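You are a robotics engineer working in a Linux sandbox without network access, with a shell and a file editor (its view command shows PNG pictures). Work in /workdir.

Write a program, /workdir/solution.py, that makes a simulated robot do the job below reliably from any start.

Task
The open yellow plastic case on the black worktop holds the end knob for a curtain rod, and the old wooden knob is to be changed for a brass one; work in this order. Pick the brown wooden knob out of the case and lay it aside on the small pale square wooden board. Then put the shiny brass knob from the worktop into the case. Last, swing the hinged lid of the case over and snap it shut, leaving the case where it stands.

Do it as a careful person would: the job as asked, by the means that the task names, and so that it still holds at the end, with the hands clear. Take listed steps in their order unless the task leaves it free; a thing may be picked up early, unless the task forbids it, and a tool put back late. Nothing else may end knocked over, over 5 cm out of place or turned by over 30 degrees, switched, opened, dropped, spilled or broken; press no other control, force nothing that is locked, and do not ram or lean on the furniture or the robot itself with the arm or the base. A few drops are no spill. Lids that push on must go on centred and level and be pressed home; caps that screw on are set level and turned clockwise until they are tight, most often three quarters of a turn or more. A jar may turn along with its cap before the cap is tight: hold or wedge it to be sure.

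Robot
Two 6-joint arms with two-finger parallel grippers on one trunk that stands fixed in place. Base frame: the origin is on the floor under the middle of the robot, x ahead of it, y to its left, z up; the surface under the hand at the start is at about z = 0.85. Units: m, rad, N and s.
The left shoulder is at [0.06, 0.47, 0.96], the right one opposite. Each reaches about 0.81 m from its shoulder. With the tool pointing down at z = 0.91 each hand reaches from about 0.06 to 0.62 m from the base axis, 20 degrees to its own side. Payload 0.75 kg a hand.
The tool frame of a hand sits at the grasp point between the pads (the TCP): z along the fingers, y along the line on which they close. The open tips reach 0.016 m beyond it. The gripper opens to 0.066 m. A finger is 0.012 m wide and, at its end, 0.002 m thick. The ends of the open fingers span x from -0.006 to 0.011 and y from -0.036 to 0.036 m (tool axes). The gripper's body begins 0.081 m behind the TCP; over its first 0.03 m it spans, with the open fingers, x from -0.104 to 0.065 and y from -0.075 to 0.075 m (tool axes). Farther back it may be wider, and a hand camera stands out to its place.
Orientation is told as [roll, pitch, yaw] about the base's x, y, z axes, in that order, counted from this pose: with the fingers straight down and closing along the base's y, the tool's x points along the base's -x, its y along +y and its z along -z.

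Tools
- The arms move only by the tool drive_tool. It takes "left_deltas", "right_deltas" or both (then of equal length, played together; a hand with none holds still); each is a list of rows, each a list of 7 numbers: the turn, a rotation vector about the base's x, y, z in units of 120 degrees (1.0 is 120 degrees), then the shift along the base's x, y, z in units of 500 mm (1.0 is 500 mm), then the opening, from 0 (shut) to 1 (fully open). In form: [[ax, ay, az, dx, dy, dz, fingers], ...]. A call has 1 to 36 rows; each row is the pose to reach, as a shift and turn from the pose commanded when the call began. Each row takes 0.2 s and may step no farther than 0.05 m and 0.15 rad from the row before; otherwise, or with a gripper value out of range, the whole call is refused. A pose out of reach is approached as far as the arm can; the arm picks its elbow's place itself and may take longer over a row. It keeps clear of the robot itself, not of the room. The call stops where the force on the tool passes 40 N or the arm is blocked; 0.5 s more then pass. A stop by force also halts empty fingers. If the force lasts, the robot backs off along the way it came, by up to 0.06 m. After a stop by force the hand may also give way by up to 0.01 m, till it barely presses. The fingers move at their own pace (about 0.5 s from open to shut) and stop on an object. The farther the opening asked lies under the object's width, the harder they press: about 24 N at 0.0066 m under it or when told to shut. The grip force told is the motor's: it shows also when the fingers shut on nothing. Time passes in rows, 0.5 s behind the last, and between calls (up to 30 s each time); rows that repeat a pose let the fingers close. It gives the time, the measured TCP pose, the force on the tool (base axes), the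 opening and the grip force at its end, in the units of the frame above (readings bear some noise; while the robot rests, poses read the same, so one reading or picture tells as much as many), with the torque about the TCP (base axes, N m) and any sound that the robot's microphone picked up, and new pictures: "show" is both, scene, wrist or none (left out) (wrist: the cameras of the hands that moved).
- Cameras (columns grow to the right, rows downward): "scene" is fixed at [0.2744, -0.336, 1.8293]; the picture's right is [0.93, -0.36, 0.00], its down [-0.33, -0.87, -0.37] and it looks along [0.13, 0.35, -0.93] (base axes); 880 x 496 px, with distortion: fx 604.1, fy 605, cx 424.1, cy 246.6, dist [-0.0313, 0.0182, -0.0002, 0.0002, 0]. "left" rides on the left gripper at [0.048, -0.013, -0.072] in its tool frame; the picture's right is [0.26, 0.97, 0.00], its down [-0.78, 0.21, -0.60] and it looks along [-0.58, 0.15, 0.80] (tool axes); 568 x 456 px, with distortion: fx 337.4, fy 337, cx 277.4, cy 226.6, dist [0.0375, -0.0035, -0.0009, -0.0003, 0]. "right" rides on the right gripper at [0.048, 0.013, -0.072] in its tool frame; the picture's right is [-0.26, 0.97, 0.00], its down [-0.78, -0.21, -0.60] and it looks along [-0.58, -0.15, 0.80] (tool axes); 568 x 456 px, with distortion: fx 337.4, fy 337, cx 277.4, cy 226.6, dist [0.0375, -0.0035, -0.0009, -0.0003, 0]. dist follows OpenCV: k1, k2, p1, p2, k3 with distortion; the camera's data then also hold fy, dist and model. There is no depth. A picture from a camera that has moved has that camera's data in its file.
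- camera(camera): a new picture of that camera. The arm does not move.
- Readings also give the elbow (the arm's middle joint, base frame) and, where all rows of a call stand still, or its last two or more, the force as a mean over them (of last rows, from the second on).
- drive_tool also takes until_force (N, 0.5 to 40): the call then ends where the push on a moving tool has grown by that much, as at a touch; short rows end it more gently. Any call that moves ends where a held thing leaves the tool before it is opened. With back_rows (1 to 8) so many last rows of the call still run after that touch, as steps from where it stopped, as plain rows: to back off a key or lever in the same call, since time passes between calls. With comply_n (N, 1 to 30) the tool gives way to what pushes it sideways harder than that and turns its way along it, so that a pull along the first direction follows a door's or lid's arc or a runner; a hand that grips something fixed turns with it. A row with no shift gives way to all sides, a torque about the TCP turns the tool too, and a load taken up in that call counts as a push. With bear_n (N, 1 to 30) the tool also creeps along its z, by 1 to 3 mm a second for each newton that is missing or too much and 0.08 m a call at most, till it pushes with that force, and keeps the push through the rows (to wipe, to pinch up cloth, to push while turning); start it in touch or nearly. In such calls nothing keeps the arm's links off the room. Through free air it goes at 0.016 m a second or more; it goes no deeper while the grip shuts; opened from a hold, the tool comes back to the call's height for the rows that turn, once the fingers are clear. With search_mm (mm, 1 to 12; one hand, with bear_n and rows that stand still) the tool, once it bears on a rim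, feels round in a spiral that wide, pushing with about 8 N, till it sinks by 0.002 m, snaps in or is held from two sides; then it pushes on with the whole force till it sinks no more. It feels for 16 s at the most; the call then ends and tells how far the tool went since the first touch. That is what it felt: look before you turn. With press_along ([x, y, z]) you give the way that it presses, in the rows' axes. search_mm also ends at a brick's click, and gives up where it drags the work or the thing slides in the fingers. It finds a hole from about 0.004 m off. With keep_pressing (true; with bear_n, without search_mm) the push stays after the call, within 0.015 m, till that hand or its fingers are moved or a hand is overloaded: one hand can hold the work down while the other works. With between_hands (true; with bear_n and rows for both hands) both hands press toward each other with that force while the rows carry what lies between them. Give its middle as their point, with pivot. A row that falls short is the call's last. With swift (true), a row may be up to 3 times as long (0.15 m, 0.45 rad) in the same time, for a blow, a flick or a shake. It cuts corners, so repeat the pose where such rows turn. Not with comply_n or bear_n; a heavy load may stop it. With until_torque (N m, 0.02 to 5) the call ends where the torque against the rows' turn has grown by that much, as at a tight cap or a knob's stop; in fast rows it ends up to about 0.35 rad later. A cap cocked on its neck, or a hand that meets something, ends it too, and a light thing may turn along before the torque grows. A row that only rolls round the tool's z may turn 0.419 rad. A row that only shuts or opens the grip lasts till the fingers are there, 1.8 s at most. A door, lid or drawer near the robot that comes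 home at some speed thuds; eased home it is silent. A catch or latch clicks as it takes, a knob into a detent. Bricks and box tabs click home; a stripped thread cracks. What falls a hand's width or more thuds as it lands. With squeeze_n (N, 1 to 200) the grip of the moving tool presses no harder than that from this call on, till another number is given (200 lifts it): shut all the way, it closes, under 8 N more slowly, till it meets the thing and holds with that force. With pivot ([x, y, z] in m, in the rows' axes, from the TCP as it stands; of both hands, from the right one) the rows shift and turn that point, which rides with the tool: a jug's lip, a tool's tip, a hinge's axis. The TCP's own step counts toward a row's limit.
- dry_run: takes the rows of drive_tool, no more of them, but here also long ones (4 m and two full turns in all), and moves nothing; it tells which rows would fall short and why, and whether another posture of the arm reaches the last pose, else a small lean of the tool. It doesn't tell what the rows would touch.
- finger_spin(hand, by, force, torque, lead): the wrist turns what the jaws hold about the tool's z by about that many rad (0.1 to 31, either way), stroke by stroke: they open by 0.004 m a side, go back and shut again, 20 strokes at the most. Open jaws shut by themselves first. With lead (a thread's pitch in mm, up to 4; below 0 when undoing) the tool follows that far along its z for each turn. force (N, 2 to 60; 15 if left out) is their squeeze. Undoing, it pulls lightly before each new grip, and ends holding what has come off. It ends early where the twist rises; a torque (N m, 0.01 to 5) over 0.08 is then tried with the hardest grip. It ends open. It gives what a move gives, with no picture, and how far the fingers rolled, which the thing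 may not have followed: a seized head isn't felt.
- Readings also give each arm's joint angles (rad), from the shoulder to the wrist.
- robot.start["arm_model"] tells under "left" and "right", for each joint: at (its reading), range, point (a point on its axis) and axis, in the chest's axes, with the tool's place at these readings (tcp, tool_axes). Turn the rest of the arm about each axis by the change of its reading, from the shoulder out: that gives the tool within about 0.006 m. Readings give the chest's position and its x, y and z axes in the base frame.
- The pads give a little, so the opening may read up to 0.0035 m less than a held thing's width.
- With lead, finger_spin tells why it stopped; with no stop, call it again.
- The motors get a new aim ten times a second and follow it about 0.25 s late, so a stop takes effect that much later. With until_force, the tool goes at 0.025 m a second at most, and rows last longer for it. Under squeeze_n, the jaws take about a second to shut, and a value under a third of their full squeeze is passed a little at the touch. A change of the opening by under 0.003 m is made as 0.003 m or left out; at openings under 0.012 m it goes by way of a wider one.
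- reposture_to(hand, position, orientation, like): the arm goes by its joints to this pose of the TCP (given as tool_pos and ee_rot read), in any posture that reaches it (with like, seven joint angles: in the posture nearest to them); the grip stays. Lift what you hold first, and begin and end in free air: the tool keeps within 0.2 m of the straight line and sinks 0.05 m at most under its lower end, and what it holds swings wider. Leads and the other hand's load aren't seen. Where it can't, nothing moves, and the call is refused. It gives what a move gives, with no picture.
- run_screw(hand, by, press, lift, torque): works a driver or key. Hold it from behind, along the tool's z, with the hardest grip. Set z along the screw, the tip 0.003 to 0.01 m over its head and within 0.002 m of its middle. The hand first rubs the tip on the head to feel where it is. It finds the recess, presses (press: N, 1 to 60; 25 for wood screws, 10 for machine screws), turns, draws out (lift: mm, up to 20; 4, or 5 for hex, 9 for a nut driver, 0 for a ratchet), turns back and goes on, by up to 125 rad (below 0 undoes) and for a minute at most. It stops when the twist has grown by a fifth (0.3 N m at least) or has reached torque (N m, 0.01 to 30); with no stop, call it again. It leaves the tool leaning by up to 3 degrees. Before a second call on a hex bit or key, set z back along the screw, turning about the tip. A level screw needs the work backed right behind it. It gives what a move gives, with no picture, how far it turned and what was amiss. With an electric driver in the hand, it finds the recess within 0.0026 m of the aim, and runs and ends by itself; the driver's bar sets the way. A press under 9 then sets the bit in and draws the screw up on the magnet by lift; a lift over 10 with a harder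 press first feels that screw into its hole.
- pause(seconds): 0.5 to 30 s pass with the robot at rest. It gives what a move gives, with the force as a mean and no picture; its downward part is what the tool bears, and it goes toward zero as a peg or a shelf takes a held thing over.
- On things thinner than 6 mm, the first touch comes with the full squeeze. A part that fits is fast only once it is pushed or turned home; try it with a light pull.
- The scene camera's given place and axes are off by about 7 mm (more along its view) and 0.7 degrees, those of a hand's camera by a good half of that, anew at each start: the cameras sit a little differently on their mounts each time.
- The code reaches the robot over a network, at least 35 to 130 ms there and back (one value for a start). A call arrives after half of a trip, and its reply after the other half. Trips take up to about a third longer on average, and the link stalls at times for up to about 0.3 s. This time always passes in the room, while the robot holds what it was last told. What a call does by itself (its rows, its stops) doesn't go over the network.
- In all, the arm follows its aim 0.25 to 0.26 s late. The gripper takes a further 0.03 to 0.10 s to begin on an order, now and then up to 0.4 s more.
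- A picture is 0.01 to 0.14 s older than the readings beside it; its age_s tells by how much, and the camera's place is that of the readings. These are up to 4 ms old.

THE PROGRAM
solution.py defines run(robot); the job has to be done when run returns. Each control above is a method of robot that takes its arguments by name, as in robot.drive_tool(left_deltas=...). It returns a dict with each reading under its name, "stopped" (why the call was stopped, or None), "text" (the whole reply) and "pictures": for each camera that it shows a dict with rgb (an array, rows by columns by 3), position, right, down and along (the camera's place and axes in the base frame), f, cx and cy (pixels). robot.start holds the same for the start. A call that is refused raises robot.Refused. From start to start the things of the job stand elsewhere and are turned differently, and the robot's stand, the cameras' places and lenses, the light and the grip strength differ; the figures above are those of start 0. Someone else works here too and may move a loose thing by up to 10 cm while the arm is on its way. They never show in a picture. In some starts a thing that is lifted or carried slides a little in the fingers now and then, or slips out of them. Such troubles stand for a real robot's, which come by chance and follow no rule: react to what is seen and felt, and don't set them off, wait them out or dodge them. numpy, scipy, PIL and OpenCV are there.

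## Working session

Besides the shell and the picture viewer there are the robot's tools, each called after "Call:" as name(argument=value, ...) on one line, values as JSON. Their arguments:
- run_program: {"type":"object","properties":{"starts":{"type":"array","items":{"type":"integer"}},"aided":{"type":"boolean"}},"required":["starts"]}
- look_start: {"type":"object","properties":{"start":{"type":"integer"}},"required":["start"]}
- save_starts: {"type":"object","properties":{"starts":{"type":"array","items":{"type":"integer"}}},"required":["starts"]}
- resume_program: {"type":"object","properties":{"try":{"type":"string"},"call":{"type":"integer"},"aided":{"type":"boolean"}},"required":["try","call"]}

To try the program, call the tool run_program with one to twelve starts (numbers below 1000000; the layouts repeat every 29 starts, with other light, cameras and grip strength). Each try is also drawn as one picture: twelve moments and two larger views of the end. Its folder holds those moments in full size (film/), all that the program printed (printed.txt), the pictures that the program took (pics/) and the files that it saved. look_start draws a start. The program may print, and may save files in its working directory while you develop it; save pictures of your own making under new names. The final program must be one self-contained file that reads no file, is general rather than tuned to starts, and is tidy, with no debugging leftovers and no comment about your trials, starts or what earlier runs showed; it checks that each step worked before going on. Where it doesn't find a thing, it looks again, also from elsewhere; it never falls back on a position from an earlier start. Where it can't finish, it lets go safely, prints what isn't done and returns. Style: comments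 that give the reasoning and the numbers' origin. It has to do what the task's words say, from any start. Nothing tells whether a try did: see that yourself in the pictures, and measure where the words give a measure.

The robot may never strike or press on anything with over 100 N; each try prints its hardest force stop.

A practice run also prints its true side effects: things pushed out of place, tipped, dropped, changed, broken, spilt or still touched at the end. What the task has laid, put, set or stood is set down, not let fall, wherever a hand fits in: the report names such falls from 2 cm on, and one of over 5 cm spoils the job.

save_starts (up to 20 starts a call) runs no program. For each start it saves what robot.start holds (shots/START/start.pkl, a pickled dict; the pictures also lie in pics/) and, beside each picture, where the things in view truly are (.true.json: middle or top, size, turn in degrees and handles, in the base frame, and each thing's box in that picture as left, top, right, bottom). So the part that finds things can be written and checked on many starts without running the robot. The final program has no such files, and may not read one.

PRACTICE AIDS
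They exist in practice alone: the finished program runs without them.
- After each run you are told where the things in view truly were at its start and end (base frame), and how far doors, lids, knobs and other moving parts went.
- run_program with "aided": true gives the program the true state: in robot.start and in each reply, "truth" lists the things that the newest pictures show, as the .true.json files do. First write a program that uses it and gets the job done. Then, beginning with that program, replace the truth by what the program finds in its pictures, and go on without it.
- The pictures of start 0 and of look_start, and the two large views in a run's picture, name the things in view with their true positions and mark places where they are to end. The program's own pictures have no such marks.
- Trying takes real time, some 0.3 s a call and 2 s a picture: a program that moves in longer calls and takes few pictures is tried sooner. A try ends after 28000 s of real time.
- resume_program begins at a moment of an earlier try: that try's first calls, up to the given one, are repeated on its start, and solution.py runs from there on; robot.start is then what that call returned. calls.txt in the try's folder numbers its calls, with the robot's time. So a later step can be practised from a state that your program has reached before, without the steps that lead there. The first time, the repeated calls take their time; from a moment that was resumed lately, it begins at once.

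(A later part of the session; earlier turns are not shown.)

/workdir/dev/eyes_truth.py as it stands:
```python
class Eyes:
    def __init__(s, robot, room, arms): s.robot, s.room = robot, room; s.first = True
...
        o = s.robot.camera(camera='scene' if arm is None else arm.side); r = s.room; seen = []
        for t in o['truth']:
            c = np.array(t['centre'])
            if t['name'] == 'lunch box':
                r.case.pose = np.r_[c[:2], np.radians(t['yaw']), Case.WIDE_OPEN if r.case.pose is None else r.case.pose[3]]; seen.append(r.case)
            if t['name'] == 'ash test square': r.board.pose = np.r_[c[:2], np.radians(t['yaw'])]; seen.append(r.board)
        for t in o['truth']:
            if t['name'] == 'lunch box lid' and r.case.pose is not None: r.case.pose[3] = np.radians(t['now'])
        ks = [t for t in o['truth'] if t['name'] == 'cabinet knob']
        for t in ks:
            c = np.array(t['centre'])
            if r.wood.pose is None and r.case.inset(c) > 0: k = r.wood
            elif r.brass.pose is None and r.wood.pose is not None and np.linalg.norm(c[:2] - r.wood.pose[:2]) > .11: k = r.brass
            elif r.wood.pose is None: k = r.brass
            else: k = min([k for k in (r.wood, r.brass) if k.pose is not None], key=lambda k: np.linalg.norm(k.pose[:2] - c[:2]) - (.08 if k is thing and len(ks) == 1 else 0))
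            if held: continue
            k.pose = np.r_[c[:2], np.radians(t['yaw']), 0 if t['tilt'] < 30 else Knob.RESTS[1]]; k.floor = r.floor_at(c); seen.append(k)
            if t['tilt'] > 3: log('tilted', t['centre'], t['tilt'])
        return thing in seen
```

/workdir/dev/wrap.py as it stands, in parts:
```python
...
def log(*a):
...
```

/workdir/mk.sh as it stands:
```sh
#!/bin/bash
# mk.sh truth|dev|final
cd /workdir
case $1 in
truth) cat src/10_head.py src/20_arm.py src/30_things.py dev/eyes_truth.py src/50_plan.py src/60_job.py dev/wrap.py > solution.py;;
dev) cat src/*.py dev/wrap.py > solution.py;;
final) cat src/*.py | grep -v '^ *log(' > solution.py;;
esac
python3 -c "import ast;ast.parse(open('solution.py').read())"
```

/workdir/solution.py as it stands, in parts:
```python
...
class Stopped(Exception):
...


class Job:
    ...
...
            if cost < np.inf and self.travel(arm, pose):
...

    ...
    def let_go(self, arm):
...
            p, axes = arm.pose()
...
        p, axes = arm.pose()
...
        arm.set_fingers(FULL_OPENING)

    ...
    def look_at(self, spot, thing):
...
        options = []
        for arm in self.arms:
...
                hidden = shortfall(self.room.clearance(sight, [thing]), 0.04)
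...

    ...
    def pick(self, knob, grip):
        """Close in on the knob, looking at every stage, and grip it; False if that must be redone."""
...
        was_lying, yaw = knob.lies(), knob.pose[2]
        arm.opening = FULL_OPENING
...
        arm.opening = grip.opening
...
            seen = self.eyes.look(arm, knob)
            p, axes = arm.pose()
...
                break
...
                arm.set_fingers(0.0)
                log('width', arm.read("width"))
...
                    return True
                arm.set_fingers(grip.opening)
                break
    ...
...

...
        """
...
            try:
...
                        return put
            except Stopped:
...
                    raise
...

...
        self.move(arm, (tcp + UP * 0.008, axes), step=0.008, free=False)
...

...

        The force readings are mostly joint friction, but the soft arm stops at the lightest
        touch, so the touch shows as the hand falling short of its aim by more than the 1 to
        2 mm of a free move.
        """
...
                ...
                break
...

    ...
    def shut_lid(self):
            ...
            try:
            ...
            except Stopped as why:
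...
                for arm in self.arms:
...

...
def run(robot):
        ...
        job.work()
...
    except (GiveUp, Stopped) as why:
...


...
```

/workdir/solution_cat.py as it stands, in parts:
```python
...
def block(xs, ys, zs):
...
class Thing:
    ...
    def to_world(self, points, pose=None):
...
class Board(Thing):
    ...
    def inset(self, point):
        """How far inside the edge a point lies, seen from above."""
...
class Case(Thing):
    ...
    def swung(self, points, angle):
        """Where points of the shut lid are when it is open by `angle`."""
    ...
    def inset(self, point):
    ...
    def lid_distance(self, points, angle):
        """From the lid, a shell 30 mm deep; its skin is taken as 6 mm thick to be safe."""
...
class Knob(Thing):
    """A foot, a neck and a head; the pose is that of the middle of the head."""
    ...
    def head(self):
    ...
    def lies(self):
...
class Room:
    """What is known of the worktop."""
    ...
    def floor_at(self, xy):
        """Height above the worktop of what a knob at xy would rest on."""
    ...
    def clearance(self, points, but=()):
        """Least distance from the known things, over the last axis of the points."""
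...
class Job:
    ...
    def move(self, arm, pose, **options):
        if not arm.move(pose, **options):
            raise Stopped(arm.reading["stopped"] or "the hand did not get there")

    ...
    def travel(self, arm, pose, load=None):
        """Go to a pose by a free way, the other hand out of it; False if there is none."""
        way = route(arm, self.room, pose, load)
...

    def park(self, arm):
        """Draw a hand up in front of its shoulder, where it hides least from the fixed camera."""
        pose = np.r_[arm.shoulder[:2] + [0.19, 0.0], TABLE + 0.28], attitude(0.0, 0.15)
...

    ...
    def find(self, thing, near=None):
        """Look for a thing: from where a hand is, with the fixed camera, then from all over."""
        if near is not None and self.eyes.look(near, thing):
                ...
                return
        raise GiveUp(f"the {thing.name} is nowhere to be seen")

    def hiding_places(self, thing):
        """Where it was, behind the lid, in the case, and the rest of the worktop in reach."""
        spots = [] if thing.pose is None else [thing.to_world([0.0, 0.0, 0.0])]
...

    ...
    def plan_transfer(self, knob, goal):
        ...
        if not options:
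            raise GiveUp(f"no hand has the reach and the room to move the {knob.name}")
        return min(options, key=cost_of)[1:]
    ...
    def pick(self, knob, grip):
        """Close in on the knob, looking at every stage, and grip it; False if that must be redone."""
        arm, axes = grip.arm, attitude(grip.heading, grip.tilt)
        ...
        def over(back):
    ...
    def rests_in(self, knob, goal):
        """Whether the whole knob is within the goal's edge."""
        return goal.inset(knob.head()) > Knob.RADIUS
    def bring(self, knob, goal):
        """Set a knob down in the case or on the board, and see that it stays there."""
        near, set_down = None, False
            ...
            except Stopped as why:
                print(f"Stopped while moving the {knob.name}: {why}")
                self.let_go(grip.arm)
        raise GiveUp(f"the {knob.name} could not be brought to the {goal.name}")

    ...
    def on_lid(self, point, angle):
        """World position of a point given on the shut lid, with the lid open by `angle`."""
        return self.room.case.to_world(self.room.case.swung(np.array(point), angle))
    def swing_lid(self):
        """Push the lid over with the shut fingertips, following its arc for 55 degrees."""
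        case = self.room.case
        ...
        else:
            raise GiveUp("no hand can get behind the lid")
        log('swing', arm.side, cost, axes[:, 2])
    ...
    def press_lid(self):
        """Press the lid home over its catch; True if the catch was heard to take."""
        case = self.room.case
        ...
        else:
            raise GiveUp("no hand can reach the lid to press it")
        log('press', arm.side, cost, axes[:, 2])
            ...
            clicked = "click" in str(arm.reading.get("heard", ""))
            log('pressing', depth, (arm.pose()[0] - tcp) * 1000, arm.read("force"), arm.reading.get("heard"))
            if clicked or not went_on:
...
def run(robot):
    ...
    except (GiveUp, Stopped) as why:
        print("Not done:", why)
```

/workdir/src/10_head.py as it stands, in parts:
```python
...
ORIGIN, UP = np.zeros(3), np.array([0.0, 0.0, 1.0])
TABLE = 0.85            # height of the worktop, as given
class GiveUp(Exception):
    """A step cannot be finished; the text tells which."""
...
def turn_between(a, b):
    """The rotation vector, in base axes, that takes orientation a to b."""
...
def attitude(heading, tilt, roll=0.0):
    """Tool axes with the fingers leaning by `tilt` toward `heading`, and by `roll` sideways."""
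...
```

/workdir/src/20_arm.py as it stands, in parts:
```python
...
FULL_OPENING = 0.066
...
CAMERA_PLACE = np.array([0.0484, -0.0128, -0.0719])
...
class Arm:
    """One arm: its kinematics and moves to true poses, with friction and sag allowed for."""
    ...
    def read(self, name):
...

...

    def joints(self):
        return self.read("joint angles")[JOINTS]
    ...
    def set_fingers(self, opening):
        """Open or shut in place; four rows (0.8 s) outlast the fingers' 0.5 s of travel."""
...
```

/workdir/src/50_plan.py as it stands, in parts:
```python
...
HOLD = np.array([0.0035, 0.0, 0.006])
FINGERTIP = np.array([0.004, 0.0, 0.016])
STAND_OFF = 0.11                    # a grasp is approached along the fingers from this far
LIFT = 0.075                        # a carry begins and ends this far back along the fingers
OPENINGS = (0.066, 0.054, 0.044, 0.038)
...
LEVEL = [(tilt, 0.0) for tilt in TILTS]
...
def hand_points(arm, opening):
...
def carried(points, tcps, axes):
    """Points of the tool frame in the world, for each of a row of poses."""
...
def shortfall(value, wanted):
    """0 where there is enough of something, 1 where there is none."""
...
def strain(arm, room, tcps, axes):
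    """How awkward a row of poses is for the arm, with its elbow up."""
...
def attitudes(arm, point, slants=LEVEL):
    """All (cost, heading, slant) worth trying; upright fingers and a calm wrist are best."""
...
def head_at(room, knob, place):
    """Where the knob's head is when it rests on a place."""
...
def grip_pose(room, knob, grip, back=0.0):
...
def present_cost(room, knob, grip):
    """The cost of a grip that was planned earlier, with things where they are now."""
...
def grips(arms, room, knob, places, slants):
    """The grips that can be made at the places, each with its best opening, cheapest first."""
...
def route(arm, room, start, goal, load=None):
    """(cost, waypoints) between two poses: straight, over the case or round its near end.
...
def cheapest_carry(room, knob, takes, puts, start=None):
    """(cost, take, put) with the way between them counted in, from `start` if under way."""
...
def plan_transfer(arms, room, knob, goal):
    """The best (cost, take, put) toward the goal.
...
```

```bash
cd /workdir; cat > src/60_job.py <<'E'
# ------------------------------------------------------------------------------- the job

class Stopped(Exception):
    """A move ended early: the hand met something or fell short, or its load slipped out."""


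class Job:
    def __init__(self, robot):
        self.arms = [Arm(robot, "left"), Arm(robot, "right")]
        self.room = Room()
        self.eyes = Eyes(robot, self.room, self.arms)

    # --- moving about

    def move(self, arm, pose, **options):
        if not arm.move(pose, **options):
            raise Stopped(arm.reading["stopped"] or "the hand did not get there")

    def back_off(self, arm, distance, **options):
        p, axes = arm.pose()
        self.move(arm, (p - distance * axes[:, 2], axes), **options)

    def travel(self, arm, pose, load=None):
        """Go to a pose by a free way, the other hand out of it; False if there is none."""
        cost, way = route(arm, self.room, arm.pose(), pose, load)
        if cost == np.inf:
            return False
        for other in self.arms:
            if other is not arm:
                self.park(other)
        for waypoint in way:
            self.move(arm, waypoint, step=0.03 if load is None else 0.02)
        return True

    def travel_to_best(self, options, opening):
        """Of (cost, arm, pose), go to the cheapest that has a free way; returns arm and axes."""
        for cost, arm, pose in sorted(options, key=cost_of)[:12]:
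            arm.opening = opening
            if cost < np.inf and self.travel(arm, pose):
                log('best', arm.side, cost, pose[0], pose[1][:, 2])
                return arm, pose[1]
        return None, None

    def park(self, arm):
        """Draw a hand up in front of its shoulder, where it hides least from the fixed camera."""
        pose = np.r_[arm.shoulder[:2] + [0.19, 0.0], TABLE + 0.28], attitude(0.0, 0.15)
        if np.linalg.norm(arm.pose()[0] - pose[0]) > 0.05:
            for waypoint in route(arm, self.room, arm.pose(), pose)[1]:
                arm.move(waypoint)

    def let_go(self, arm):
        """Set down what the hand still holds, open it and draw it up along the fingers."""
        if arm.holds():
            p, axes = arm.pose()
            resting = np.r_[p[:2], TABLE + self.room.floor_at(p) + Knob.HEAD]
            self.touch_down(arm, resting, axes, OPENINGS[-1])
        p, axes = arm.pose()
        rise = max(TABLE + 0.11 - p[2], 0.0)
        arm.move((p - min(rise / -axes[2, 2], STAND_OFF) * axes[:, 2], axes), step=0.015)
        arm.set_fingers(FULL_OPENING)

    # --- looking

    def find(self, thing, near=None):
        """Look for a thing: from where a hand is, with the fixed camera, then from all over."""
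        if near is not None and self.eyes.look(near, thing):
            return
        for arm in self.arms:
            self.park(arm)
        if self.eyes.look(None, thing):
            return
        for spot in self.hiding_places(thing):
            if self.look_at(spot + UP * 0.02, thing):
                return
        raise GiveUp(f"the {thing.name} is nowhere to be seen")

    def hiding_places(self, thing):
        """Where it was, behind the lid, in the case, and the rest of the worktop in reach."""
        spots = [] if thing.pose is None else [thing.to_world(ORIGIN)]
        if self.room.case.pose is not None:
            spots += list(self.room.case.to_world([[-0.06, 0.14, 0.0], ORIGIN, [0.06, 0.14, 0.0]]))
        return spots + list(block([0.35, 0.55], [0.3, 0.1, -0.1, -0.3], [TABLE]))

    def look_at(self, spot, thing):
        """Point a hand at a spot from 0.22 m, which clears the open lid, and look."""
        options = []
        for arm in self.arms:
            for bias, heading, slant in attitudes(arm, spot, LEVEL[:7]):
                axes = attitude(heading, *slant)
                tcp = (spot - 0.22 * axes[:, 2])[None]
                sight = spot + np.linspace(0.05, 1, 30)[:, None] * (tcp + axes @ CAMERA_PLACE - spot)
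                hidden = shortfall(self.room.clearance(sight, [thing]), 0.04)
                free = self.room.clearance(carried(hand_points(arm, FULL_OPENING), tcp, axes))[0]
                cost = bias + strain(arm, self.room, tcp, axes) + 10 * hidden + 20 * shortfall(free, 0.04)
                options.append((cost, arm, (tcp[0], axes)))
        arm, _ = self.travel_to_best(options, FULL_OPENING)
        return arm is not None and self.eyes.look(arm, thing)

    # --- moving a knob

    def pick(self, knob, grip):
        """Close in on the knob, looking at every stage, and grip it; False if that must be redone."""
        arm, room = grip.arm, self.room
        allowed = present_cost(room, knob, grip) + 2.0
        was_lying, yaw = knob.lies(), knob.pose[2]
        arm.opening = FULL_OPENING
        if not self.travel(arm, grip_pose(room, knob, grip, STAND_OFF)):
            raise Stopped("there is no free way to it")
        arm.opening = grip.opening
        for looks in range(10):
            seen = self.eyes.look(arm, knob)
            p, axes = arm.pose()
            miss = axes.T @ (knob.head() - p) - HOLD
            log('pick', knob.name, seen, (miss * 1000).round(1), knob.pose, (arm.shift * 1000).round(1), np.degrees(turn_between(np.eye(3), arm.twist)).round(1))
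            turned = knob.lies() != was_lying or was_lying and abs(np.sin(knob.pose[2] - yaw)) > 0.35
            if not seen or turned or present_cost(room, knob, grip) > allowed:
                break
            # The pads are 12 mm wide and the head's rim is 5 mm high. The arm's friction
            # allows no finer steps than these, so the limits ease if it keeps missing them.
            if np.abs(miss).max() < 0.0025 + 0.0005 * max(looks - 4, 0):
                arm.set_fingers(0.0)
                log('width', arm.read("width"))
                if arm.holds():
                    return True
                arm.set_fingers(grip.opening)
                break
            if np.linalg.norm(miss[:2]) > 0.008 + 0.15 * miss[2]:
                # Too far off line to go on: line up first, with the fingertips above the knob.
                if miss[2] < 0.04:
                    self.back_off(arm, 0.05 - miss[2])
                back = max(miss[2], 0.055)
            else:
                back = next((stage for stage in (0.055, 0.02) if stage < miss[2] - 0.015), 0.0)
            self.move(arm, grip_pose(room, knob, grip, back), step=0.015 if back > 0.03 else 0.008)
        if miss[2] < STAND_OFF - 0.02:
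            self.back_off(arm, min(STAND_OFF - miss[2], STAND_OFF), step=0.015)
        return False

    def carry(self, knob, take, put):
        """Bring the held knob over its place; returns the grip with which to set it down.

        If the place has moved or is not reached, the plan is made anew; as a last resort the
        knob goes back to where it came from.
        """
        arm, room = take.arm, self.room
        self.back_off(arm, LIFT, step=0.012)
        for tries in range(6):
            try:
                planned = grip_pose(room, knob, put, LIFT)
                if self.travel(arm, planned, knob):
                    target = room.case if put.place.on is knob else put.place.on
                    seen = self.eyes.look(arm, target) or self.eyes.look(None, target)
                    moved = np.linalg.norm(grip_pose(room, knob, put, LIFT)[0] - arm.pose()[0])
                    log('over', target.name, seen, moved, target.pose, (arm.shift * 1000).round(1), np.degrees(turn_between(np.eye(3), arm.twist)).round(1))
                    if moved < 0.025 and present_cost(room, knob, put) < np.inf:
                        return put
            except Stopped:
                if not arm.holds():
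                    raise
            places = [take.place._replace(cost=20.0)] + [put.place] * (tries < 3)
            puts = grips([arm], room, knob, places, [take.slant])
            put = cheapest_carry(room, knob, [take], puts, arm.pose())[2] or take
        raise Stopped("no way led to a place for it")

    def set_down(self, knob, put):
        """Lower the held knob on to its place, open the hand and draw it back."""
        arm, room = put.arm, self.room
        self.move(arm, grip_pose(room, knob, put, 0.03), step=0.012)
        self.eyes.look(arm, room.case if put.place.on is knob else put.place.on)
        log('low', (arm.shift * 1000).round(1), np.degrees(turn_between(np.eye(3), arm.twist)).round(1))
        head, (tcp, axes) = head_at(room, knob, put.place), grip_pose(room, knob, put)
        self.move(arm, (tcp + UP * 0.008, axes), step=0.008, free=False)
        self.touch_down(arm, tcp, axes, put.opening)
        knob.pose[:2], knob.floor = head[:2], room.floor_at(head)
        self.back_off(arm, STAND_OFF, step=0.015)

    def touch_down(self, arm, tcp, axes, opening):
        """Lower the hand until the knob stands, which should be at `tcp`, and release it.

        The force readings are mostly joint friction, but the soft arm stops at the lightest
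        touch, so the touch shows as the hand falling short of its aim by more than the 1 to
        2 mm of a free move.
        """
        for height in np.arange(arm.pose()[0][2] - 0.005, tcp[2] - 0.018, -0.004):
            went_on = arm.move((np.r_[tcp[:2], height], axes), step=0.004, free=False)
            log('down', height - tcp[2], arm.pose()[0][2] - height)
            if not went_on or arm.pose()[0][2] - height > 0.003:
                break
        # Opened while it still presses, the hand would spring forward and drag things along.
        arm.move(arm.pose(), free=False)
        arm.set_fingers(opening)

    def rests_in(self, knob, goal):
        """Whether the whole knob is within the goal's edge."""
        return goal.inset(knob.head()) > Knob.RADIUS

    def bring(self, knob, goal):
        """Set a knob down in the case or on the board, and see that it stays there."""
        near, was_set_down = None, False
        for _ in range(14):
            try:
                self.find(knob, near)
                if was_set_down and self.rests_in(knob, goal):
                    return
                cost, take, put = plan_transfer(self.arms, self.room, knob, goal)
                if take is None:
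                    raise GiveUp(f"no hand has the reach and the room to move the {knob.name}")
                log('plan', knob.name, knob.pose, take.arm.side, cost, np.degrees([take.heading, *take.slant, put.heading]).round(), take.opening, put.opening, put.place.on.name, put.place.spot)
                near, was_set_down = take.arm, False
                if self.pick(knob, take):
                    self.set_down(knob, self.carry(knob, take, put))
                    was_set_down = True
            except Stopped as why:
                print(f"Stopped while moving the {knob.name}: {why}")
                for arm in self.arms:
                    self.let_go(arm)
        raise GiveUp(f"the {knob.name} could not be brought to the {goal.name}")

    # --- the lid

    def on_lid(self, point, angle):
        """World position of a point given on the shut lid, with the lid open by `angle`."""
        return self.room.case.to_world(self.room.case.swung(np.array(point), angle))

    def swing_lid(self):
        """Push the lid over with the shut fingertips, following its arc for 55 degrees."""
        case = self.room.case
        angles = np.linspace(case.pose[3], max(case.pose[3] - np.radians(55), 0.1), 8)

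        def arc(axes):
            # Three quarters of the way out from the hinge, and toward the near end for reach;
            # the way in starts 25 mm off the lid.
            tips = [self.on_lid([-0.04, -0.037, case.TOP + 0.025], angles[0])]
            tips += [self.on_lid([-0.04, -0.037, case.TOP + 0.001], angle) for angle in angles]
            return np.array([tips[0] - 0.05 * axes[:, 2]] + tips) - axes @ FINGERTIP

        options = []
        for arm in self.arms:
            points = hand_points(arm, 0.0)
            for bias, heading, slant in attitudes(arm, case.to_world(ORIGIN)):
                axes = attitude(heading, *slant)
                tcps = arc(axes)
                hand = carried(points[points[:, 2] < -0.03], tcps, axes)
                free = min(case.lid_distance(part, angle).min()
                           for part, angle in zip(hand, np.r_[angles[:1], angles[:1], angles]))
                if free > 0.004:
                    cost = bias + strain(arm, self.room, tcps, axes) + 6 * shortfall(free, 0.025)
                    options.append((cost, arm, (tcps[0], axes)))
        arm, axes = self.travel_to_best(options, 0.0)
        if arm is None:
            raise GiveUp("no hand can get behind the lid")
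        self.eyes.look(arm, case)
        tcps = arc(axes)
        self.move(arm, (tcps[1], axes), step=0.015)
        arm.move(*[(tcp, axes) for tcp in tcps[2:]], step=0.01, free=False)
        case.pose[3] = angles[-1]
        self.back_off(arm, 0.04)

    def press_lid(self):
        """Press the lid home over its catch; True if the catch was heard to take."""
        case = self.room.case
        # Behind the catch, where the lid is flat and the case's bottom is still underneath.
        point = [0.0, -0.045, case.TOP]
        options = []
        for arm in self.arms:
            tip = self.on_lid(point, case.pose[3])
            for bias, heading, slant in attitudes(arm, tip):
                axes = attitude(heading, *slant)
                tcps = tip - axes @ FINGERTIP + UP * np.array([[0.05], [0.0], [-0.06]])
                options.append((2 * bias + strain(arm, Room(), tcps, axes), arm, (tcps[0], axes)))
        arm, axes = self.travel_to_best(options, 0.0)
        if arm is None:
            raise GiveUp("no hand can reach the lid to press it")
        self.eyes.look(arm, case)
        self.move(arm, (self.on_lid(point, case.pose[3]) - axes @ FINGERTIP + UP * 0.015, axes), step=0.015)
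        tcp = self.on_lid(point, 0.0) - axes @ FINGERTIP
        # The arm yields 1 mm to about 0.35 N, so 0.09 m past the lid is the catch's 25 N and more.
        for depth in np.arange(0.005, 0.1, 0.01):
            went_on = arm.move((tcp - UP * depth, axes), step=0.005, free=False)
            clicked = "click" in str(arm.reading.get("heard", ""))
            log('pressing', depth, ((arm.pose()[0] - tcp) * 1000).round(1), arm.read("force"), arm.reading.get("heard"))
            if clicked or not went_on:
                break
        self.move(arm, (tcp + UP * 0.06, axes), step=0.015)
        return clicked

    def shut_lid(self):
        case, clicked = self.room.case, False
        for _ in range(6):
            try:
                self.find(case)
                log('lid', case.pose[:3], np.degrees(case.pose[3]))
                # Unlatched, the lid rests on its catch 2.6 degrees open, which a picture
                # hardly shows; the click tells the difference.
                if clicked and case.pose[3] < np.radians(6):
                    return
                if case.pose[3] > np.radians(15):
                    self.swing_lid()
                else:
                    clicked = self.press_lid()
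            except Stopped as why:
                print(f"Stopped while shutting the lid: {why}")
                for arm in self.arms:
                    self.let_go(arm)
        raise GiveUp("the lid was not heard to snap shut")

    # --- all of it

    def work(self):
        room = self.room
        self.find(room.case)
        self.find(room.board)
        self.bring(room.wood, room.board)
        self.bring(room.brass, room.case)
        self.shut_lid()
        # The wooden knob has lain in the open all this while.
        self.find(room.wood)
        if not self.rests_in(room.wood, room.board):
            self.bring(room.wood, room.board)

    def withdraw(self):
        for arm in self.arms:
            self.let_go(arm)
            self.park(arm)


def run(robot):
    job = Job(robot)
    try:
        job.work()
        print("Done: wooden knob on the board, brass knob in the case, lid snapped shut.")
    except (GiveUp, Stopped) as why:
        print("Not done:", why)
    job.withdraw()
E
python3 - <<'E'
s=open('/workdir/src/20_arm.py').read()
s=s.replace('''    def joints(self):''','''    def holds(self):
        """Whether the fingers are shut on something; a knob's neck is 12 mm thick."""
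        return self.opening == 0 and self.read("width") > 0.007

    def joints(self):''')
open('/workdir/src/20_arm.py','w').write(s)
s=open('/workdir/dev/eyes_truth.py').read()
s=s.replace("def look(s, arm, thing, held=False):\n","def look(s, arm, thing):\n        held = any(a.holds() for a in s.arms)\n")
open('/workdir/dev/eyes_truth.py','w').write(s)
E
./mk.sh truth
```

```text
(no output)
```

Call:
run_program(starts=[17,28,33,14,7,12,18,22], aided=true)

```text
start 17: the program crashed; ended at 4 s after 2 calls; force stops 0; side effects: none; picture: runs/010_start17/film.png
truly, at the start (base frame, m): cabinet knob middle [0.5, -0.05, 0.868], turned -90.0 degrees; ash test square middle [0.317, -0.33, 0.856], turned 122.0 degrees; cabinet knob middle [0.421, 0.068, 0.864], turned -29.0 degrees; lunch box middle [0.5, -0.05, 0.871], turned 0.0 degrees; lunch box lid middle [0.5, 0.062, 0.96], turned to 105.0 degrees (shut 0.0, open 105.0); laser distance meter measure button middle [0.555, 0.49, 0.881], slid to -0.0 (shut 0.0, open 0.005); cordless tool battery pack middle [0.539, 0.354, 0.887], turned -90.0 degrees; laser distance meter middle [0.57, 0.49, 0.863], turned 0.0 degrees; rail with started screws middle [0.505, -0.49, 0.87], turned -90.0 degrees
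truly, at the end (base frame, m): cabinet knob middle [0.5, -0.05, 0.868], turned -90.0 degrees; ash test square middle [0.317, -0.33, 0.856], turned 122.0 degrees; cabinet knob middle [0.421, 0.068, 0.864], turned -29.0 degrees; lunch box middle [0.5, -0.05, 0.871], turned 0.0 degrees; lunch box lid middle [0.5, 0.062, 0.96], turned to 105.0 degrees (shut 0.0, open 105.0); rail with started screws second screw middle [0.505, -0.49, 0.905], slid to 0.0 (shut 0.0, open 0.022); rail with started screws first screw middle [0.505, -0.43, 0.905], slid to 0.0 (shut 0.0, open 0.022); rail with started screws third screw middle [0.505, -0.55, 0.905], slid to 0.0 (shut 0.0, open 0.022); rail with started screws middle [0.505, -0.49, 0.87], turned -90.0 degrees; laser distance meter measure button middle [0.555, 0.49, 0.881], slid to -0.0 (shut 0.0, open 0.005); cordless tool battery pack middle [0.539, 0.354, 0.887], turned -90.0 degrees; driver pack release button middle [0.529, 0.298, 0.887], slid to -0.0 (shut 0.0, open 0.004); laser distance meter middle [0.57, 0.49, 0.863], turned 0.0 degrees; dusty laminate panel middle [0.35, -0.77, 0.859], turned -90.0 degrees
truly, parts that move: lunch box lid turns from 0 (shut) to 105 (open) degrees: 105 at the start, 105 to 105 on the way, 105 at the end; laser distance meter measure button slides from 0 (shut) to 5 (open) mm: -0 at the start, -0 to -0 on the way, -0 at the end; rail with started screws second screw slides from 0 (shut) to 22 (open) mm: 0 at the start, 0 to 0 on the way, 0 at the end; rail with started screws first screw slides from 0 (shut) to 22 (open) mm: 0 at the start, 0 to 0 on the way, 0 at the end; rail with started screws third screw slides from 0 (shut) to 22 (open) mm: 0 at the start, 0 to 0 on the way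, 0 at the end; driver pack release button slides from 0 (shut) to 4 (open) mm: -0 at the start, -0 to -0 on the way, -0 at the end
Traceback (most recent call last):
  File "solution.py", line 1047, in run
    try: _run(_R[0])
         ~~~~^^^^^^^
  File "solution.py", line 1019, in run
    job.work()
    ~~~~~~~~^^
  File "solution.py", line 1000, in work
    self.find(room.case)
    ~~~~~~~~~^^^^^^^^^^^
  File "solution.py", line 759, in find
    if self.eyes.look(None, thing):
       ~~~~~~~~~~~~~~^^^^^^^^^^^^^
  File "solution.py", line 392, in look
    held = any(a.holds() for a in s.arms)
                                  ^^^^^^
AttributeError: 'Eyes' object has no attribute 'arms'

start 28: the program crashed; ended at 7 s after 2 calls; force stops 0; side effects: none; picture: runs/010_start28/film.png
truly, at the start (base frame, m): cabinet knob middle [0.55, 0.05, 0.868], turned -90.0 degrees; ash test square middle [0.391, -0.21, 0.856], turned -78.0 degrees; cabinet knob middle [0.462, 0.154, 0.864], turned 107.0 degrees; lunch box middle [0.55, 0.05, 0.871], turned 0.0 degrees; lunch box lid middle [0.55, 0.162, 0.96], turned to 105.0 degrees (shut 0.0, open 105.0); rail with started screws first screw middle [0.555, -0.33, 0.905], slid to 0.0 (shut 0.0, open 0.022)
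truly, at the end (base frame, m): cabinet knob middle [0.55, 0.05, 0.868], turned -90.0 degrees; ash test square middle [0.391, -0.21, 0.856], turned -78.0 degrees; cabinet knob middle [0.462, 0.154, 0.864], turned 107.0 degrees; lunch box middle [0.55, 0.05, 0.871], turned 0.0 degrees; lunch box lid middle [0.55, 0.162, 0.96], turned to 105.0 degrees (shut 0.0, open 105.0); dusty laminate panel middle [0.4, -0.67, 0.859], turned -90.0 degrees; rail with started screws third screw middle [0.555, -0.45, 0.905], slid to 0.0 (shut 0.0, open 0.022); rail with started screws second screw middle [0.555, -0.39, 0.905], slid to 0.0 (shut 0.0, open 0.022); rail with started screws first screw middle [0.555, -0.33, 0.905], slid to 0.0 (shut 0.0, open 0.022); rail with started screws middle [0.555, -0.39, 0.87], turned -90.0 degrees; driver pack release button middle [0.579, 0.398, 0.887], slid to -0.0 (shut 0.0, open 0.004); cordless tool battery pack middle [0.589, 0.454, 0.887], turned -90.0 degrees
truly, parts that move: lunch box lid turns from 0 (shut) to 105 (open) degrees: 105 at the start, 105 to 105 on the way, 105 at the end; rail with started screws first screw slides from 0 (shut) to 22 (open) mm: 0 at the start, 0 to 0 on the way, 0 at the end; driver pack release button slides from 0 (shut) to 4 (open) mm: -0 at the start, -0 to -0 on the way, -0 at the end; rail with started screws third screw slides from 0 (shut) to 22 (open) mm: 0 at the start, 0 to 0 on the way, 0 at the end; rail with started screws second screw slides from 0 (shut) to 22 (open) mm: 0 at the start, 0 to 0 on the way, 0 at the end
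Traceback (most recent call last):
  File "solution.py", line 1047, in run
    try: _run(_R[0])
         ~~~~^^^^^^^
  File "solution.py", line 1019, in run
    job.work()
    ~~~~~~~~^^
  File "solution.py", line 1000, in work
    self.find(room.case)
    ~~~~~~~~~^^^^^^^^^^^
  File "solution.py", line 759, in find
    if self.eyes.look(None, thing):
       ~~~~~~~~~~~~~~^^^^^^^^^^^^^
  File "solution.py", line 392, in look
    held = any(a.holds() for a in s.arms)
                                  ^^^^^^
AttributeError: 'Eyes' object has no attribute 'arms'

start 33: the program crashed; ended at 7 s after 2 calls; force stops 0; side effects: none; picture: runs/010_start33/film.png
truly, at the start (base frame, m): cabinet knob middle [0.5, 0.0, 0.868], turned -90.0 degrees; ash test square middle [0.478, -0.196, 0.856], turned -58.0 degrees; cabinet knob middle [0.281, 0.161, 0.864], turned 106.0 degrees; lunch box middle [0.5, 0.0, 0.871], turned 0.0 degrees; lunch box lid middle [0.5, 0.112, 0.96], turned to 105.0 degrees (shut 0.0, open 105.0); timber moisture meter switch middle [0.546, 0.245, 0.885], turned to -0.0 degrees (shut 0.0, open 50.0); rail with started screws first screw middle [0.505, -0.38, 0.905], slid to 0.0 (shut 0.0, open 0.022); timber moisture meter middle [0.576, 0.245, 0.863], turned 0.0 degrees; driver pack release button middle [0.529, 0.348, 0.887], slid to -0.0 (shut 0.0, open 0.004)
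truly, at the end (base frame, m): cabinet knob middle [0.5, 0.0, 0.868], turned -90.0 degrees; ash test square middle [0.478, -0.196, 0.856], turned -58.0 degrees; cabinet knob middle [0.281, 0.161, 0.864], turned 106.0 degrees; lunch box middle [0.5, 0.0, 0.871], turned 0.0 degrees; lunch box lid middle [0.5, 0.112, 0.96], turned to 105.0 degrees (shut 0.0, open 105.0); rail with started screws third screw middle [0.505, -0.5, 0.905], slid to 0.0 (shut 0.0, open 0.022); rail with started screws second screw middle [0.505, -0.44, 0.905], slid to 0.0 (shut 0.0, open 0.022); rail with started screws first screw middle [0.505, -0.38, 0.905], slid to 0.0 (shut 0.0, open 0.022); rail with started screws middle [0.505, -0.44, 0.87], turned -90.0 degrees; dusty laminate panel middle [0.35, -0.72, 0.859], turned -90.0 degrees; cordless tool battery pack middle [0.539, 0.404, 0.887], turned -90.0 degrees; driver pack release button middle [0.529, 0.348, 0.887], slid to -0.0 (shut 0.0, open 0.004); laser distance meter measure button middle [0.555, 0.54, 0.881], slid to -0.0 (shut 0.0, open 0.005); laser distance meter middle [0.57, 0.54, 0.863], turned 0.0 degrees; plywood backing board middle [0.6, -0.46, 0.859], turned -90.0 degrees
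truly, parts that move: lunch box lid turns from 0 (shut) to 105 (open) degrees: 105 at the start, 105 to 105 on the way, 105 at the end; timber moisture meter switch turns from 0 (shut) to 50 (open) degrees: -0 at the start, -0 to -0 on the way, -0 at the end; rail with started screws first screw slides from 0 (shut) to 22 (open) mm: 0 at the start, 0 to 0 on the way, 0 at the end; driver pack release button slides from 0 (shut) to 4 (open) mm: -0 at the start, -0 to -0 on the way, -0 at the end; laser distance meter measure button slides from 0 (shut) to 5 (open) mm: -0 at the start, -0 to -0 on the way, -0 at the end; rail with started screws third screw slides from 0 (shut) to 22 (open) mm: 0 at the start, 0 to 0 on the way, 0 at the end; rail with started screws second screw slides from 0 (shut) to 22 (open) mm: 0 at the start, 0 to 0 on the way, 0 at the end
Traceback (most recent call last):
  File "solution.py", line 1047, in run
    try: _run(_R[0])
         ~~~~^^^^^^^
  File "solution.py", line 1019, in run
    job.work()
    ~~~~~~~~^^
  File "solution.py", line 1000, in work
    self.find(room.case)
    ~~~~~~~~~^^^^^^^^^^^
  File "solution.py", line 759, in find
    if self.eyes.look(None, thing):
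       ~~~~~~~~~~~~~~^^^^^^^^^^^^^
  File "solution.py", line 392, in look
    held = any(a.holds() for a in s.arms)
                                  ^^^^^^
AttributeError: 'Eyes' object has no attribute 'arms'

start 14: the program crashed; ended at 7 s after 2 calls; force stops 0; side effects: none; picture: runs/010_start14/film.png
truly, at the start (base frame, m): cabinet knob middle [0.5, 0.0, 0.868], turned -90.0 degrees; ash test square middle [0.328, -0.325, 0.856], turned 75.0 degrees; cabinet knob middle [0.374, 0.101, 0.864], turned -114.0 degrees; lunch box middle [0.5, 0.0, 0.871], turned 0.0 degrees; lunch box lid middle [0.5, 0.112, 0.96], turned to 105.0 degrees (shut 0.0, open 105.0); timber moisture meter switch middle [0.546, 0.245, 0.885], turned to -0.0 degrees (shut 0.0, open 50.0); rail with started screws first screw middle [0.505, -0.38, 0.905], slid to 0.0 (shut 0.0, open 0.022); timber moisture meter middle [0.576, 0.245, 0.863], turned 0.0 degrees; driver pack release button middle [0.529, 0.348, 0.887], slid to -0.0 (shut 0.0, open 0.004)
truly, at the end (base frame, m): cabinet knob middle [0.5, 0.0, 0.868], turned -90.0 degrees; ash test square middle [0.328, -0.325, 0.856], turned 75.0 degrees; cabinet knob middle [0.374, 0.101, 0.864], turned -114.0 degrees; lunch box middle [0.5, 0.0, 0.871], turned 0.0 degrees; lunch box lid middle [0.5, 0.112, 0.96], turned to 105.0 degrees (shut 0.0, open 105.0); rail with started screws third screw middle [0.505, -0.5, 0.905], slid to 0.0 (shut 0.0, open 0.022); rail with started screws second screw middle [0.505, -0.44, 0.905], slid to 0.0 (shut 0.0, open 0.022); rail with started screws first screw middle [0.505, -0.38, 0.905], slid to 0.0 (shut 0.0, open 0.022); rail with started screws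 middle [0.505, -0.44, 0.87], turned -90.0 degrees; dusty laminate panel middle [0.35, -0.72, 0.859], turned -90.0 degrees; cordless tool battery pack middle [0.539, 0.404, 0.887], turned -90.0 degrees; driver pack release button middle [0.529, 0.348, 0.887], slid to -0.0 (shut 0.0, open 0.004); laser distance meter measure button middle [0.555, 0.54, 0.881], slid to -0.0 (shut 0.0, open 0.005); laser distance meter middle [0.57, 0.54, 0.863], turned 0.0 degrees; plywood backing board middle [0.6, -0.46, 0.859], turned -90.0 degrees
truly, parts that move: lunch box lid turns from 0 (shut) to 105 (open) degrees: 105 at the start, 105 to 105 on the way, 105 at the end; timber moisture meter switch turns from 0 (shut) to 50 (open) degrees: -0 at the start, -0 to -0 on the way, -0 at the end; rail with started screws first screw slides from 0 (shut) to 22 (open) mm: 0 at the start, 0 to 0 on the way, 0 at the end; driver pack release button slides from 0 (shut) to 4 (open) mm: -0 at the start, -0 to -0 on the way, -0 at the end; laser distance meter measure button slides from 0 (shut) to 5 (open) mm: -0 at the start, -0 to -0 on the way, -0 at the end; rail with started screws third screw slides from 0 (shut) to 22 (open) mm: 0 at the start, 0 to 0 on the way, 0 at the end; rail with started screws second screw slides from 0 (shut) to 22 (open) mm: 0 at the start, 0 to 0 on the way, 0 at the end
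Traceback (most recent call last):
  File "solution.py", line 1047, in run
    try: _run(_R[0])
         ~~~~^^^^^^^
  File "solution.py", line 1019, in run
    job.work()
    ~~~~~~~~^^
  File "solution.py", line 1000, in work
    self.find(room.case)
    ~~~~~~~~~^^^^^^^^^^^
  File "solution.py", line 759, in find
    if self.eyes.look(None, thing):
       ~~~~~~~~~~~~~~^^^^^^^^^^^^^
  File "solution.py", line 392, in look
    held = any(a.holds() for a in s.arms)
                                  ^^^^^^
AttributeError: 'Eyes' object has no attribute 'arms'

start 7: the program crashed; ended at 7 s after 2 calls; force stops 0; side effects: none; picture: runs/010_start7/film.png
truly, at the start (base frame, m): cabinet knob middle [0.5, 0.05, 0.868], turned -90.0 degrees; ash test square middle [0.379, -0.164, 0.856], turned 67.0 degrees; cabinet knob middle [0.363, 0.191, 0.864], turned 10.0 degrees; lunch box middle [0.5, 0.05, 0.871], turned 0.0 degrees; lunch box lid middle [0.5, 0.162, 0.96], turned to 105.0 degrees (shut 0.0, open 105.0); rail with started screws first screw middle [0.505, -0.33, 0.905], slid to 0.0 (shut 0.0, open 0.022); timber moisture meter switch middle [0.546, 0.295, 0.885], turned to -0.0 degrees (shut 0.0, open 50.0)
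truly, at the end (base frame, m): cabinet knob middle [0.5, 0.05, 0.868], turned -90.0 degrees; ash test square middle [0.379, -0.164, 0.856], turned 67.0 degrees; cabinet knob middle [0.363, 0.191, 0.864], turned 10.0 degrees; lunch box middle [0.5, 0.05, 0.871], turned 0.0 degrees; lunch box lid middle [0.5, 0.162, 0.96], turned to 105.0 degrees (shut 0.0, open 105.0); rail with started screws third screw middle [0.505, -0.45, 0.905], slid to 0.0 (shut 0.0, open 0.022); dusty laminate panel middle [0.35, -0.67, 0.859], turned -90.0 degrees; rail with started screws second screw middle [0.505, -0.39, 0.905], slid to 0.0 (shut 0.0, open 0.022); rail with started screws first screw middle [0.505, -0.33, 0.905], slid to 0.0 (shut 0.0, open 0.022); rail with started screws middle [0.505, -0.39, 0.87], turned -90.0 degrees; driver pack release button middle [0.529, 0.398, 0.887], slid to -0.0 (shut 0.0, open 0.004); cordless tool battery pack middle [0.539, 0.454, 0.887], turned -90.0 degrees; laser distance meter measure button middle [0.555, 0.59, 0.881], slid to -0.0 (shut 0.0, open 0.005); timber moisture meter switch middle [0.546, 0.295, 0.885], turned to -0.0 degrees (shut 0.0, open 50.0); laser distance meter middle [0.57, 0.59, 0.863], turned 0.0 degrees
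truly, parts that move: lunch box lid turns from 0 (shut) to 105 (open) degrees: 105 at the start, 105 to 105 on the way, 105 at the end; rail with started screws first screw slides from 0 (shut) to 22 (open) mm: 0 at the start, 0 to 0 on the way, 0 at the end; timber moisture meter switch turns from 0 (shut) to 50 (open) degrees: -0 at the start, -0 to -0 on the way, -0 at the end; driver pack release button slides from 0 (shut) to 4 (open) mm: -0 at the start, -0 to -0 on the way, -0 at the end; laser distance meter measure button slides from 0 (shut) to 5 (open) mm: -0 at the start, -0 to -0 on the way, -0 at the end; rail with started screws third screw slides from 0 (shut) to 22 (open) mm: 0 at the start, 0 to 0 on the way, 0 at the end; rail with started screws second screw slides from 0 (shut) to 22 (open) mm: 0 at the start, 0 to 0 on the way, 0 at the end
Traceback (most recent call last):
  File "solution.py", line 1047, in run
    try: _run(_R[0])
         ~~~~^^^^^^^
  File "solution.py", line 1019, in run
    job.work()
    ~~~~~~~~^^
  File "solution.py", line 1000, in work
    self.find(room.case)
    ~~~~~~~~~^^^^^^^^^^^
  File "solution.py", line 759, in find
    if self.eyes.look(None, thing):
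       ~~~~~~~~~~~~~~^^^^^^^^^^^^^
  File "solution.py", line 392, in look
    held = any(a.holds() for a in s.arms)
                                  ^^^^^^
AttributeError: 'Eyes' object has no attribute 'arms'

start 12: the program crashed; ended at 7 s after 2 calls; force stops 0; side effects: none; picture: runs/010_start12/film.png
truly, at the start (base frame, m): cabinet knob middle [0.5, -0.05, 0.868], turned -90.0 degrees; ash test square middle [0.362, -0.377, 0.856], turned 3.0 degrees; cabinet knob middle [0.466, 0.247, 0.864], turned -110.0 degrees; lunch box middle [0.5, -0.05, 0.871], turned 0.0 degrees; lunch box lid middle [0.5, 0.062, 0.96], turned to 105.0 degrees (shut 0.0, open 105.0); timber moisture meter switch middle [0.546, 0.195, 0.885], turned to -0.0 degrees (shut 0.0, open 50.0); rail with started screws first screw middle [0.505, -0.43, 0.905], slid to 0.0 (shut 0.0, open 0.022); timber moisture meter middle [0.576, 0.195, 0.863], turned 0.0 degrees; driver pack release button middle [0.529, 0.298, 0.887], slid to -0.0 (shut 0.0, open 0.004); rail with started screws second screw middle [0.505, -0.49, 0.905], slid to 0.0 (shut 0.0, open 0.022)
truly, at the end (base frame, m): cabinet knob middle [0.5, -0.05, 0.868], turned -90.0 degrees; ash test square middle [0.362, -0.377, 0.856], turned 3.0 degrees; cabinet knob middle [0.466, 0.247, 0.864], turned -110.0 degrees; lunch box middle [0.5, -0.05, 0.871], turned 0.0 degrees; lunch box lid middle [0.5, 0.062, 0.96], turned to 105.0 degrees (shut 0.0, open 105.0); rail with started screws second screw middle [0.505, -0.49, 0.905], slid to 0.0 (shut 0.0, open 0.022); rail with started screws first screw middle [0.505, -0.43, 0.905], slid to 0.0 (shut 0.0, open 0.022); rail with started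 screws third screw middle [0.505, -0.55, 0.905], slid to 0.0 (shut 0.0, open 0.022); rail with started screws middle [0.505, -0.49, 0.87], turned -90.0 degrees; laser distance meter measure button middle [0.555, 0.49, 0.881], slid to -0.0 (shut 0.0, open 0.005); cordless tool battery pack middle [0.539, 0.354, 0.887], turned -90.0 degrees; driver pack release button middle [0.529, 0.298, 0.887], slid to -0.0 (shut 0.0, open 0.004); laser distance meter middle [0.57, 0.49, 0.863], turned 0.0 degrees; dusty laminate panel middle [0.35, -0.77, 0.859], turned -90.0 degrees; plywood backing board middle [0.6, -0.51, 0.859], turned -90.0 degrees
truly, parts that move: lunch box lid turns from 0 (shut) to 105 (open) degrees: 105 at the start, 105 to 105 on the way, 105 at the end; timber moisture meter switch turns from 0 (shut) to 50 (open) degrees: -0 at the start, -0 to -0 on the way, -0 at the end; rail with started screws first screw slides from 0 (shut) to 22 (open) mm: 0 at the start, 0 to 0 on the way, 0 at the end; driver pack release button slides from 0 (shut) to 4 (open) mm: -0 at the start, -0 to -0 on the way, -0 at the end; rail with started screws second screw slides from 0 (shut) to 22 (open) mm: 0 at the start, 0 to 0 on the way, 0 at the end; laser distance meter measure button slides from 0 (shut) to 5 (open) mm: -0 at the start, -0 to -0 on the way, -0 at the end; rail with started screws third screw slides from 0 (shut) to 22 (open) mm: 0 at the start, 0 to 0 on the way, 0 at the end
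Traceback (most recent call last):
  File "solution.py", line 1047, in run
    try: _run(_R[0])
         ~~~~^^^^^^^
  File "solution.py", line 1019, in run
    job.work()
    ~~~~~~~~^^
  File "solution.py", line 1000, in work
    self.find(room.case)
    ~~~~~~~~~^^^^^^^^^^^
  File "solution.py", line 759, in find
    if self.eyes.look(None, thing):
       ~~~~~~~~~~~~~~^^^^^^^^^^^^^
  File "solution.py", line 392, in look
    held = any(a.holds() for a in s.arms)
                                  ^^^^^^
AttributeError: 'Eyes' object has no attribute 'arms'

start 18: the program crashed; ended at 6 s after 2 calls; force stops 0; side effects: none; picture: runs/010_start18/film.png
truly, at the start (base frame, m): cabinet knob middle [0.55, 0.0, 0.868], turned -90.0 degrees; ash test square middle [0.332, -0.193, 0.856], turned -158.0 degrees; cabinet knob middle [0.364, 0.281, 0.864], turned -6.0 degrees; lunch box middle [0.55, 0.0, 0.871], turned 0.0 degrees; lunch box lid middle [0.55, 0.112, 0.96], turned to 105.0 degrees (shut 0.0, open 105.0); timber moisture meter switch middle [0.596, 0.245, 0.885], turned to -0.0 degrees (shut 0.0, open 50.0)
truly, at the end (base frame, m): cabinet knob middle [0.55, 0.0, 0.868], turned -90.0 degrees; ash test square middle [0.332, -0.193, 0.856], turned -158.0 degrees; cabinet knob middle [0.364, 0.281, 0.864], turned -6.0 degrees; lunch box middle [0.55, 0.0, 0.871], turned 0.0 degrees; lunch box lid middle [0.55, 0.112, 0.96], turned to 105.0 degrees (shut 0.0, open 105.0); rail with started screws third screw middle [0.555, -0.5, 0.905], slid to 0.0 (shut 0.0, open 0.022); rail with started screws second screw middle [0.555, -0.44, 0.905], slid to 0.0 (shut 0.0, open 0.022); rail with started screws first screw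 middle [0.555, -0.38, 0.905], slid to 0.0 (shut 0.0, open 0.022); dusty laminate panel middle [0.4, -0.72, 0.859], turned -90.0 degrees; rail with started screws middle [0.555, -0.44, 0.87], turned -90.0 degrees; cordless tool battery pack middle [0.589, 0.404, 0.887], turned -90.0 degrees; driver pack release button middle [0.579, 0.348, 0.887], slid to -0.0 (shut 0.0, open 0.004); laser distance meter measure button middle [0.605, 0.54, 0.881], slid to -0.0 (shut 0.0, open 0.005)
truly, parts that move: lunch box lid turns from 0 (shut) to 105 (open) degrees: 105 at the start, 105 to 105 on the way, 105 at the end; timber moisture meter switch turns from 0 (shut) to 50 (open) degrees: -0 at the start, -0 to -0 on the way, -0 at the end; driver pack release button slides from 0 (shut) to 4 (open) mm: -0 at the start, -0 to -0 on the way, -0 at the end; laser distance meter measure button slides from 0 (shut) to 5 (open) mm: -0 at the start, -0 to -0 on the way, -0 at the end; rail with started screws third screw slides from 0 (shut) to 22 (open) mm: 0 at the start, 0 to 0 on the way, 0 at the end; rail with started screws second screw slides from 0 (shut) to 22 (open) mm: 0 at the start, 0 to 0 on the way, 0 at the end; rail with started screws first screw slides from 0 (shut) to 22 (open) mm: 0 at the start, 0 to 0 on the way, 0 at the end
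Traceback (most recent call last):
  File "solution.py", line 1047, in run
    try: _run(_R[0])
         ~~~~^^^^^^^
  File "solution.py", line 1019, in run
    job.work()
    ~~~~~~~~^^
  File "solution.py", line 1000, in work
    self.find(room.case)
    ~~~~~~~~~^^^^^^^^^^^
  File "solution.py", line 759, in find
    if self.eyes.look(None, thing):
       ~~~~~~~~~~~~~~^^^^^^^^^^^^^
  File "solution.py", line 392, in look
    held = any(a.holds() for a in s.arms)
                                  ^^^^^^
AttributeError: 'Eyes' object has no attribute 'arms'

start 22: the program crashed; ended at 7 s after 2 calls; force stops 0; side effects: none; picture: runs/010_start22/film.png
truly, at the start (base frame, m): cabinet knob middle [0.5, 0.05, 0.868], turned -90.0 degrees; ash test square middle [0.319, -0.118, 0.856], turned -67.0 degrees; cabinet knob middle [0.335, 0.222, 0.864], turned -50.0 degrees; lunch box middle [0.5, 0.05, 0.871], turned 0.0 degrees; lunch box lid middle [0.5, 0.162, 0.96], turned to 105.0 degrees (shut 0.0, open 105.0); rail with started screws first screw middle [0.505, -0.33, 0.905], slid to 0.0 (shut 0.0, open 0.022); timber moisture meter switch middle [0.546, 0.295, 0.885], turned to -0.0 degrees (shut 0.0, open 50.0); rail with started screws second screw middle [0.505, -0.39, 0.905], slid to 0.0 (shut 0.0, open 0.022); timber moisture meter middle [0.576, 0.295, 0.863], turned 0.0 degrees
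truly, at the end (base frame, m): cabinet knob middle [0.5, 0.05, 0.868], turned -90.0 degrees; ash test square middle [0.319, -0.118, 0.856], turned -67.0 degrees; cabinet knob middle [0.335, 0.222, 0.864], turned -50.0 degrees; lunch box middle [0.5, 0.05, 0.871], turned 0.0 degrees; lunch box lid middle [0.5, 0.162, 0.96], turned to 105.0 degrees (shut 0.0, open 105.0); rail with started screws third screw middle [0.505, -0.45, 0.905], slid to 0.0 (shut 0.0, open 0.022); rail with started screws second screw middle [0.505, -0.39, 0.905], slid to 0.0 (shut 0.0, open 0.022); dusty laminate panel middle [0.35, -0.67, 0.859], turned -90.0 degrees; rail with started screws first screw middle [0.505, -0.33, 0.905], slid to 0.0 (shut 0.0, open 0.022); rail with started screws middle [0.505, -0.39, 0.87], turned -90.0 degrees; driver pack release button middle [0.529, 0.398, 0.887], slid to -0.0 (shut 0.0, open 0.004); cordless tool battery pack middle [0.539, 0.454, 0.887], turned -90.0 degrees; laser distance meter measure button middle [0.555, 0.59, 0.881], slid to -0.0 (shut 0.0, open 0.005); timber moisture meter switch middle [0.546, 0.295, 0.885], turned to -0.0 degrees (shut 0.0, open 50.0); laser distance meter middle [0.57, 0.59, 0.863], turned 0.0 degrees
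truly, parts that move: lunch box lid turns from 0 (shut) to 105 (open) degrees: 105 at the start, 105 to 105 on the way, 105 at the end; rail with started screws first screw slides from 0 (shut) to 22 (open) mm: 0 at the start, 0 to 0 on the way, 0 at the end; timber moisture meter switch turns from 0 (shut) to 50 (open) degrees: -0 at the start, -0 to -0 on the way, -0 at the end; rail with started screws second screw slides from 0 (shut) to 22 (open) mm: 0 at the start, 0 to 0 on the way, 0 at the end; driver pack release button slides from 0 (shut) to 4 (open) mm: -0 at the start, -0 to -0 on the way, -0 at the end; laser distance meter measure button slides from 0 (shut) to 5 (open) mm: -0 at the start, -0 to -0 on the way, -0 at the end; rail with started screws third screw slides from 0 (shut) to 22 (open) mm: 0 at the start, 0 to 0 on the way, 0 at the end
Traceback (most recent call last):
  File "solution.py", line 1047, in run
    try: _run(_R[0])
         ~~~~^^^^^^^
  File "solution.py", line 1019, in run
    job.work()
    ~~~~~~~~^^
  File "solution.py", line 1000, in work
    self.find(room.case)
    ~~~~~~~~~^^^^^^^^^^^
  File "solution.py", line 759, in find
    if self.eyes.look(None, thing):
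       ~~~~~~~~~~~~~~^^^^^^^^^^^^^
  File "solution.py", line 392, in look
    held = any(a.holds() for a in s.arms)
                                  ^^^^^^
AttributeError: 'Eyes' object has no attribute 'arms'
```

```bash
cd /workdir; rm -rf runs/010_*; sed -i 's/s.robot, s.room = robot, room; s.first = True/s.robot, s.room, s.arms = robot, room, arms/' dev/eyes_truth.py; ./mk.sh truth; python3 -m pyflakes solution.py 2>&1 | head
```

```text
python3.13: No module named pyflakes
```

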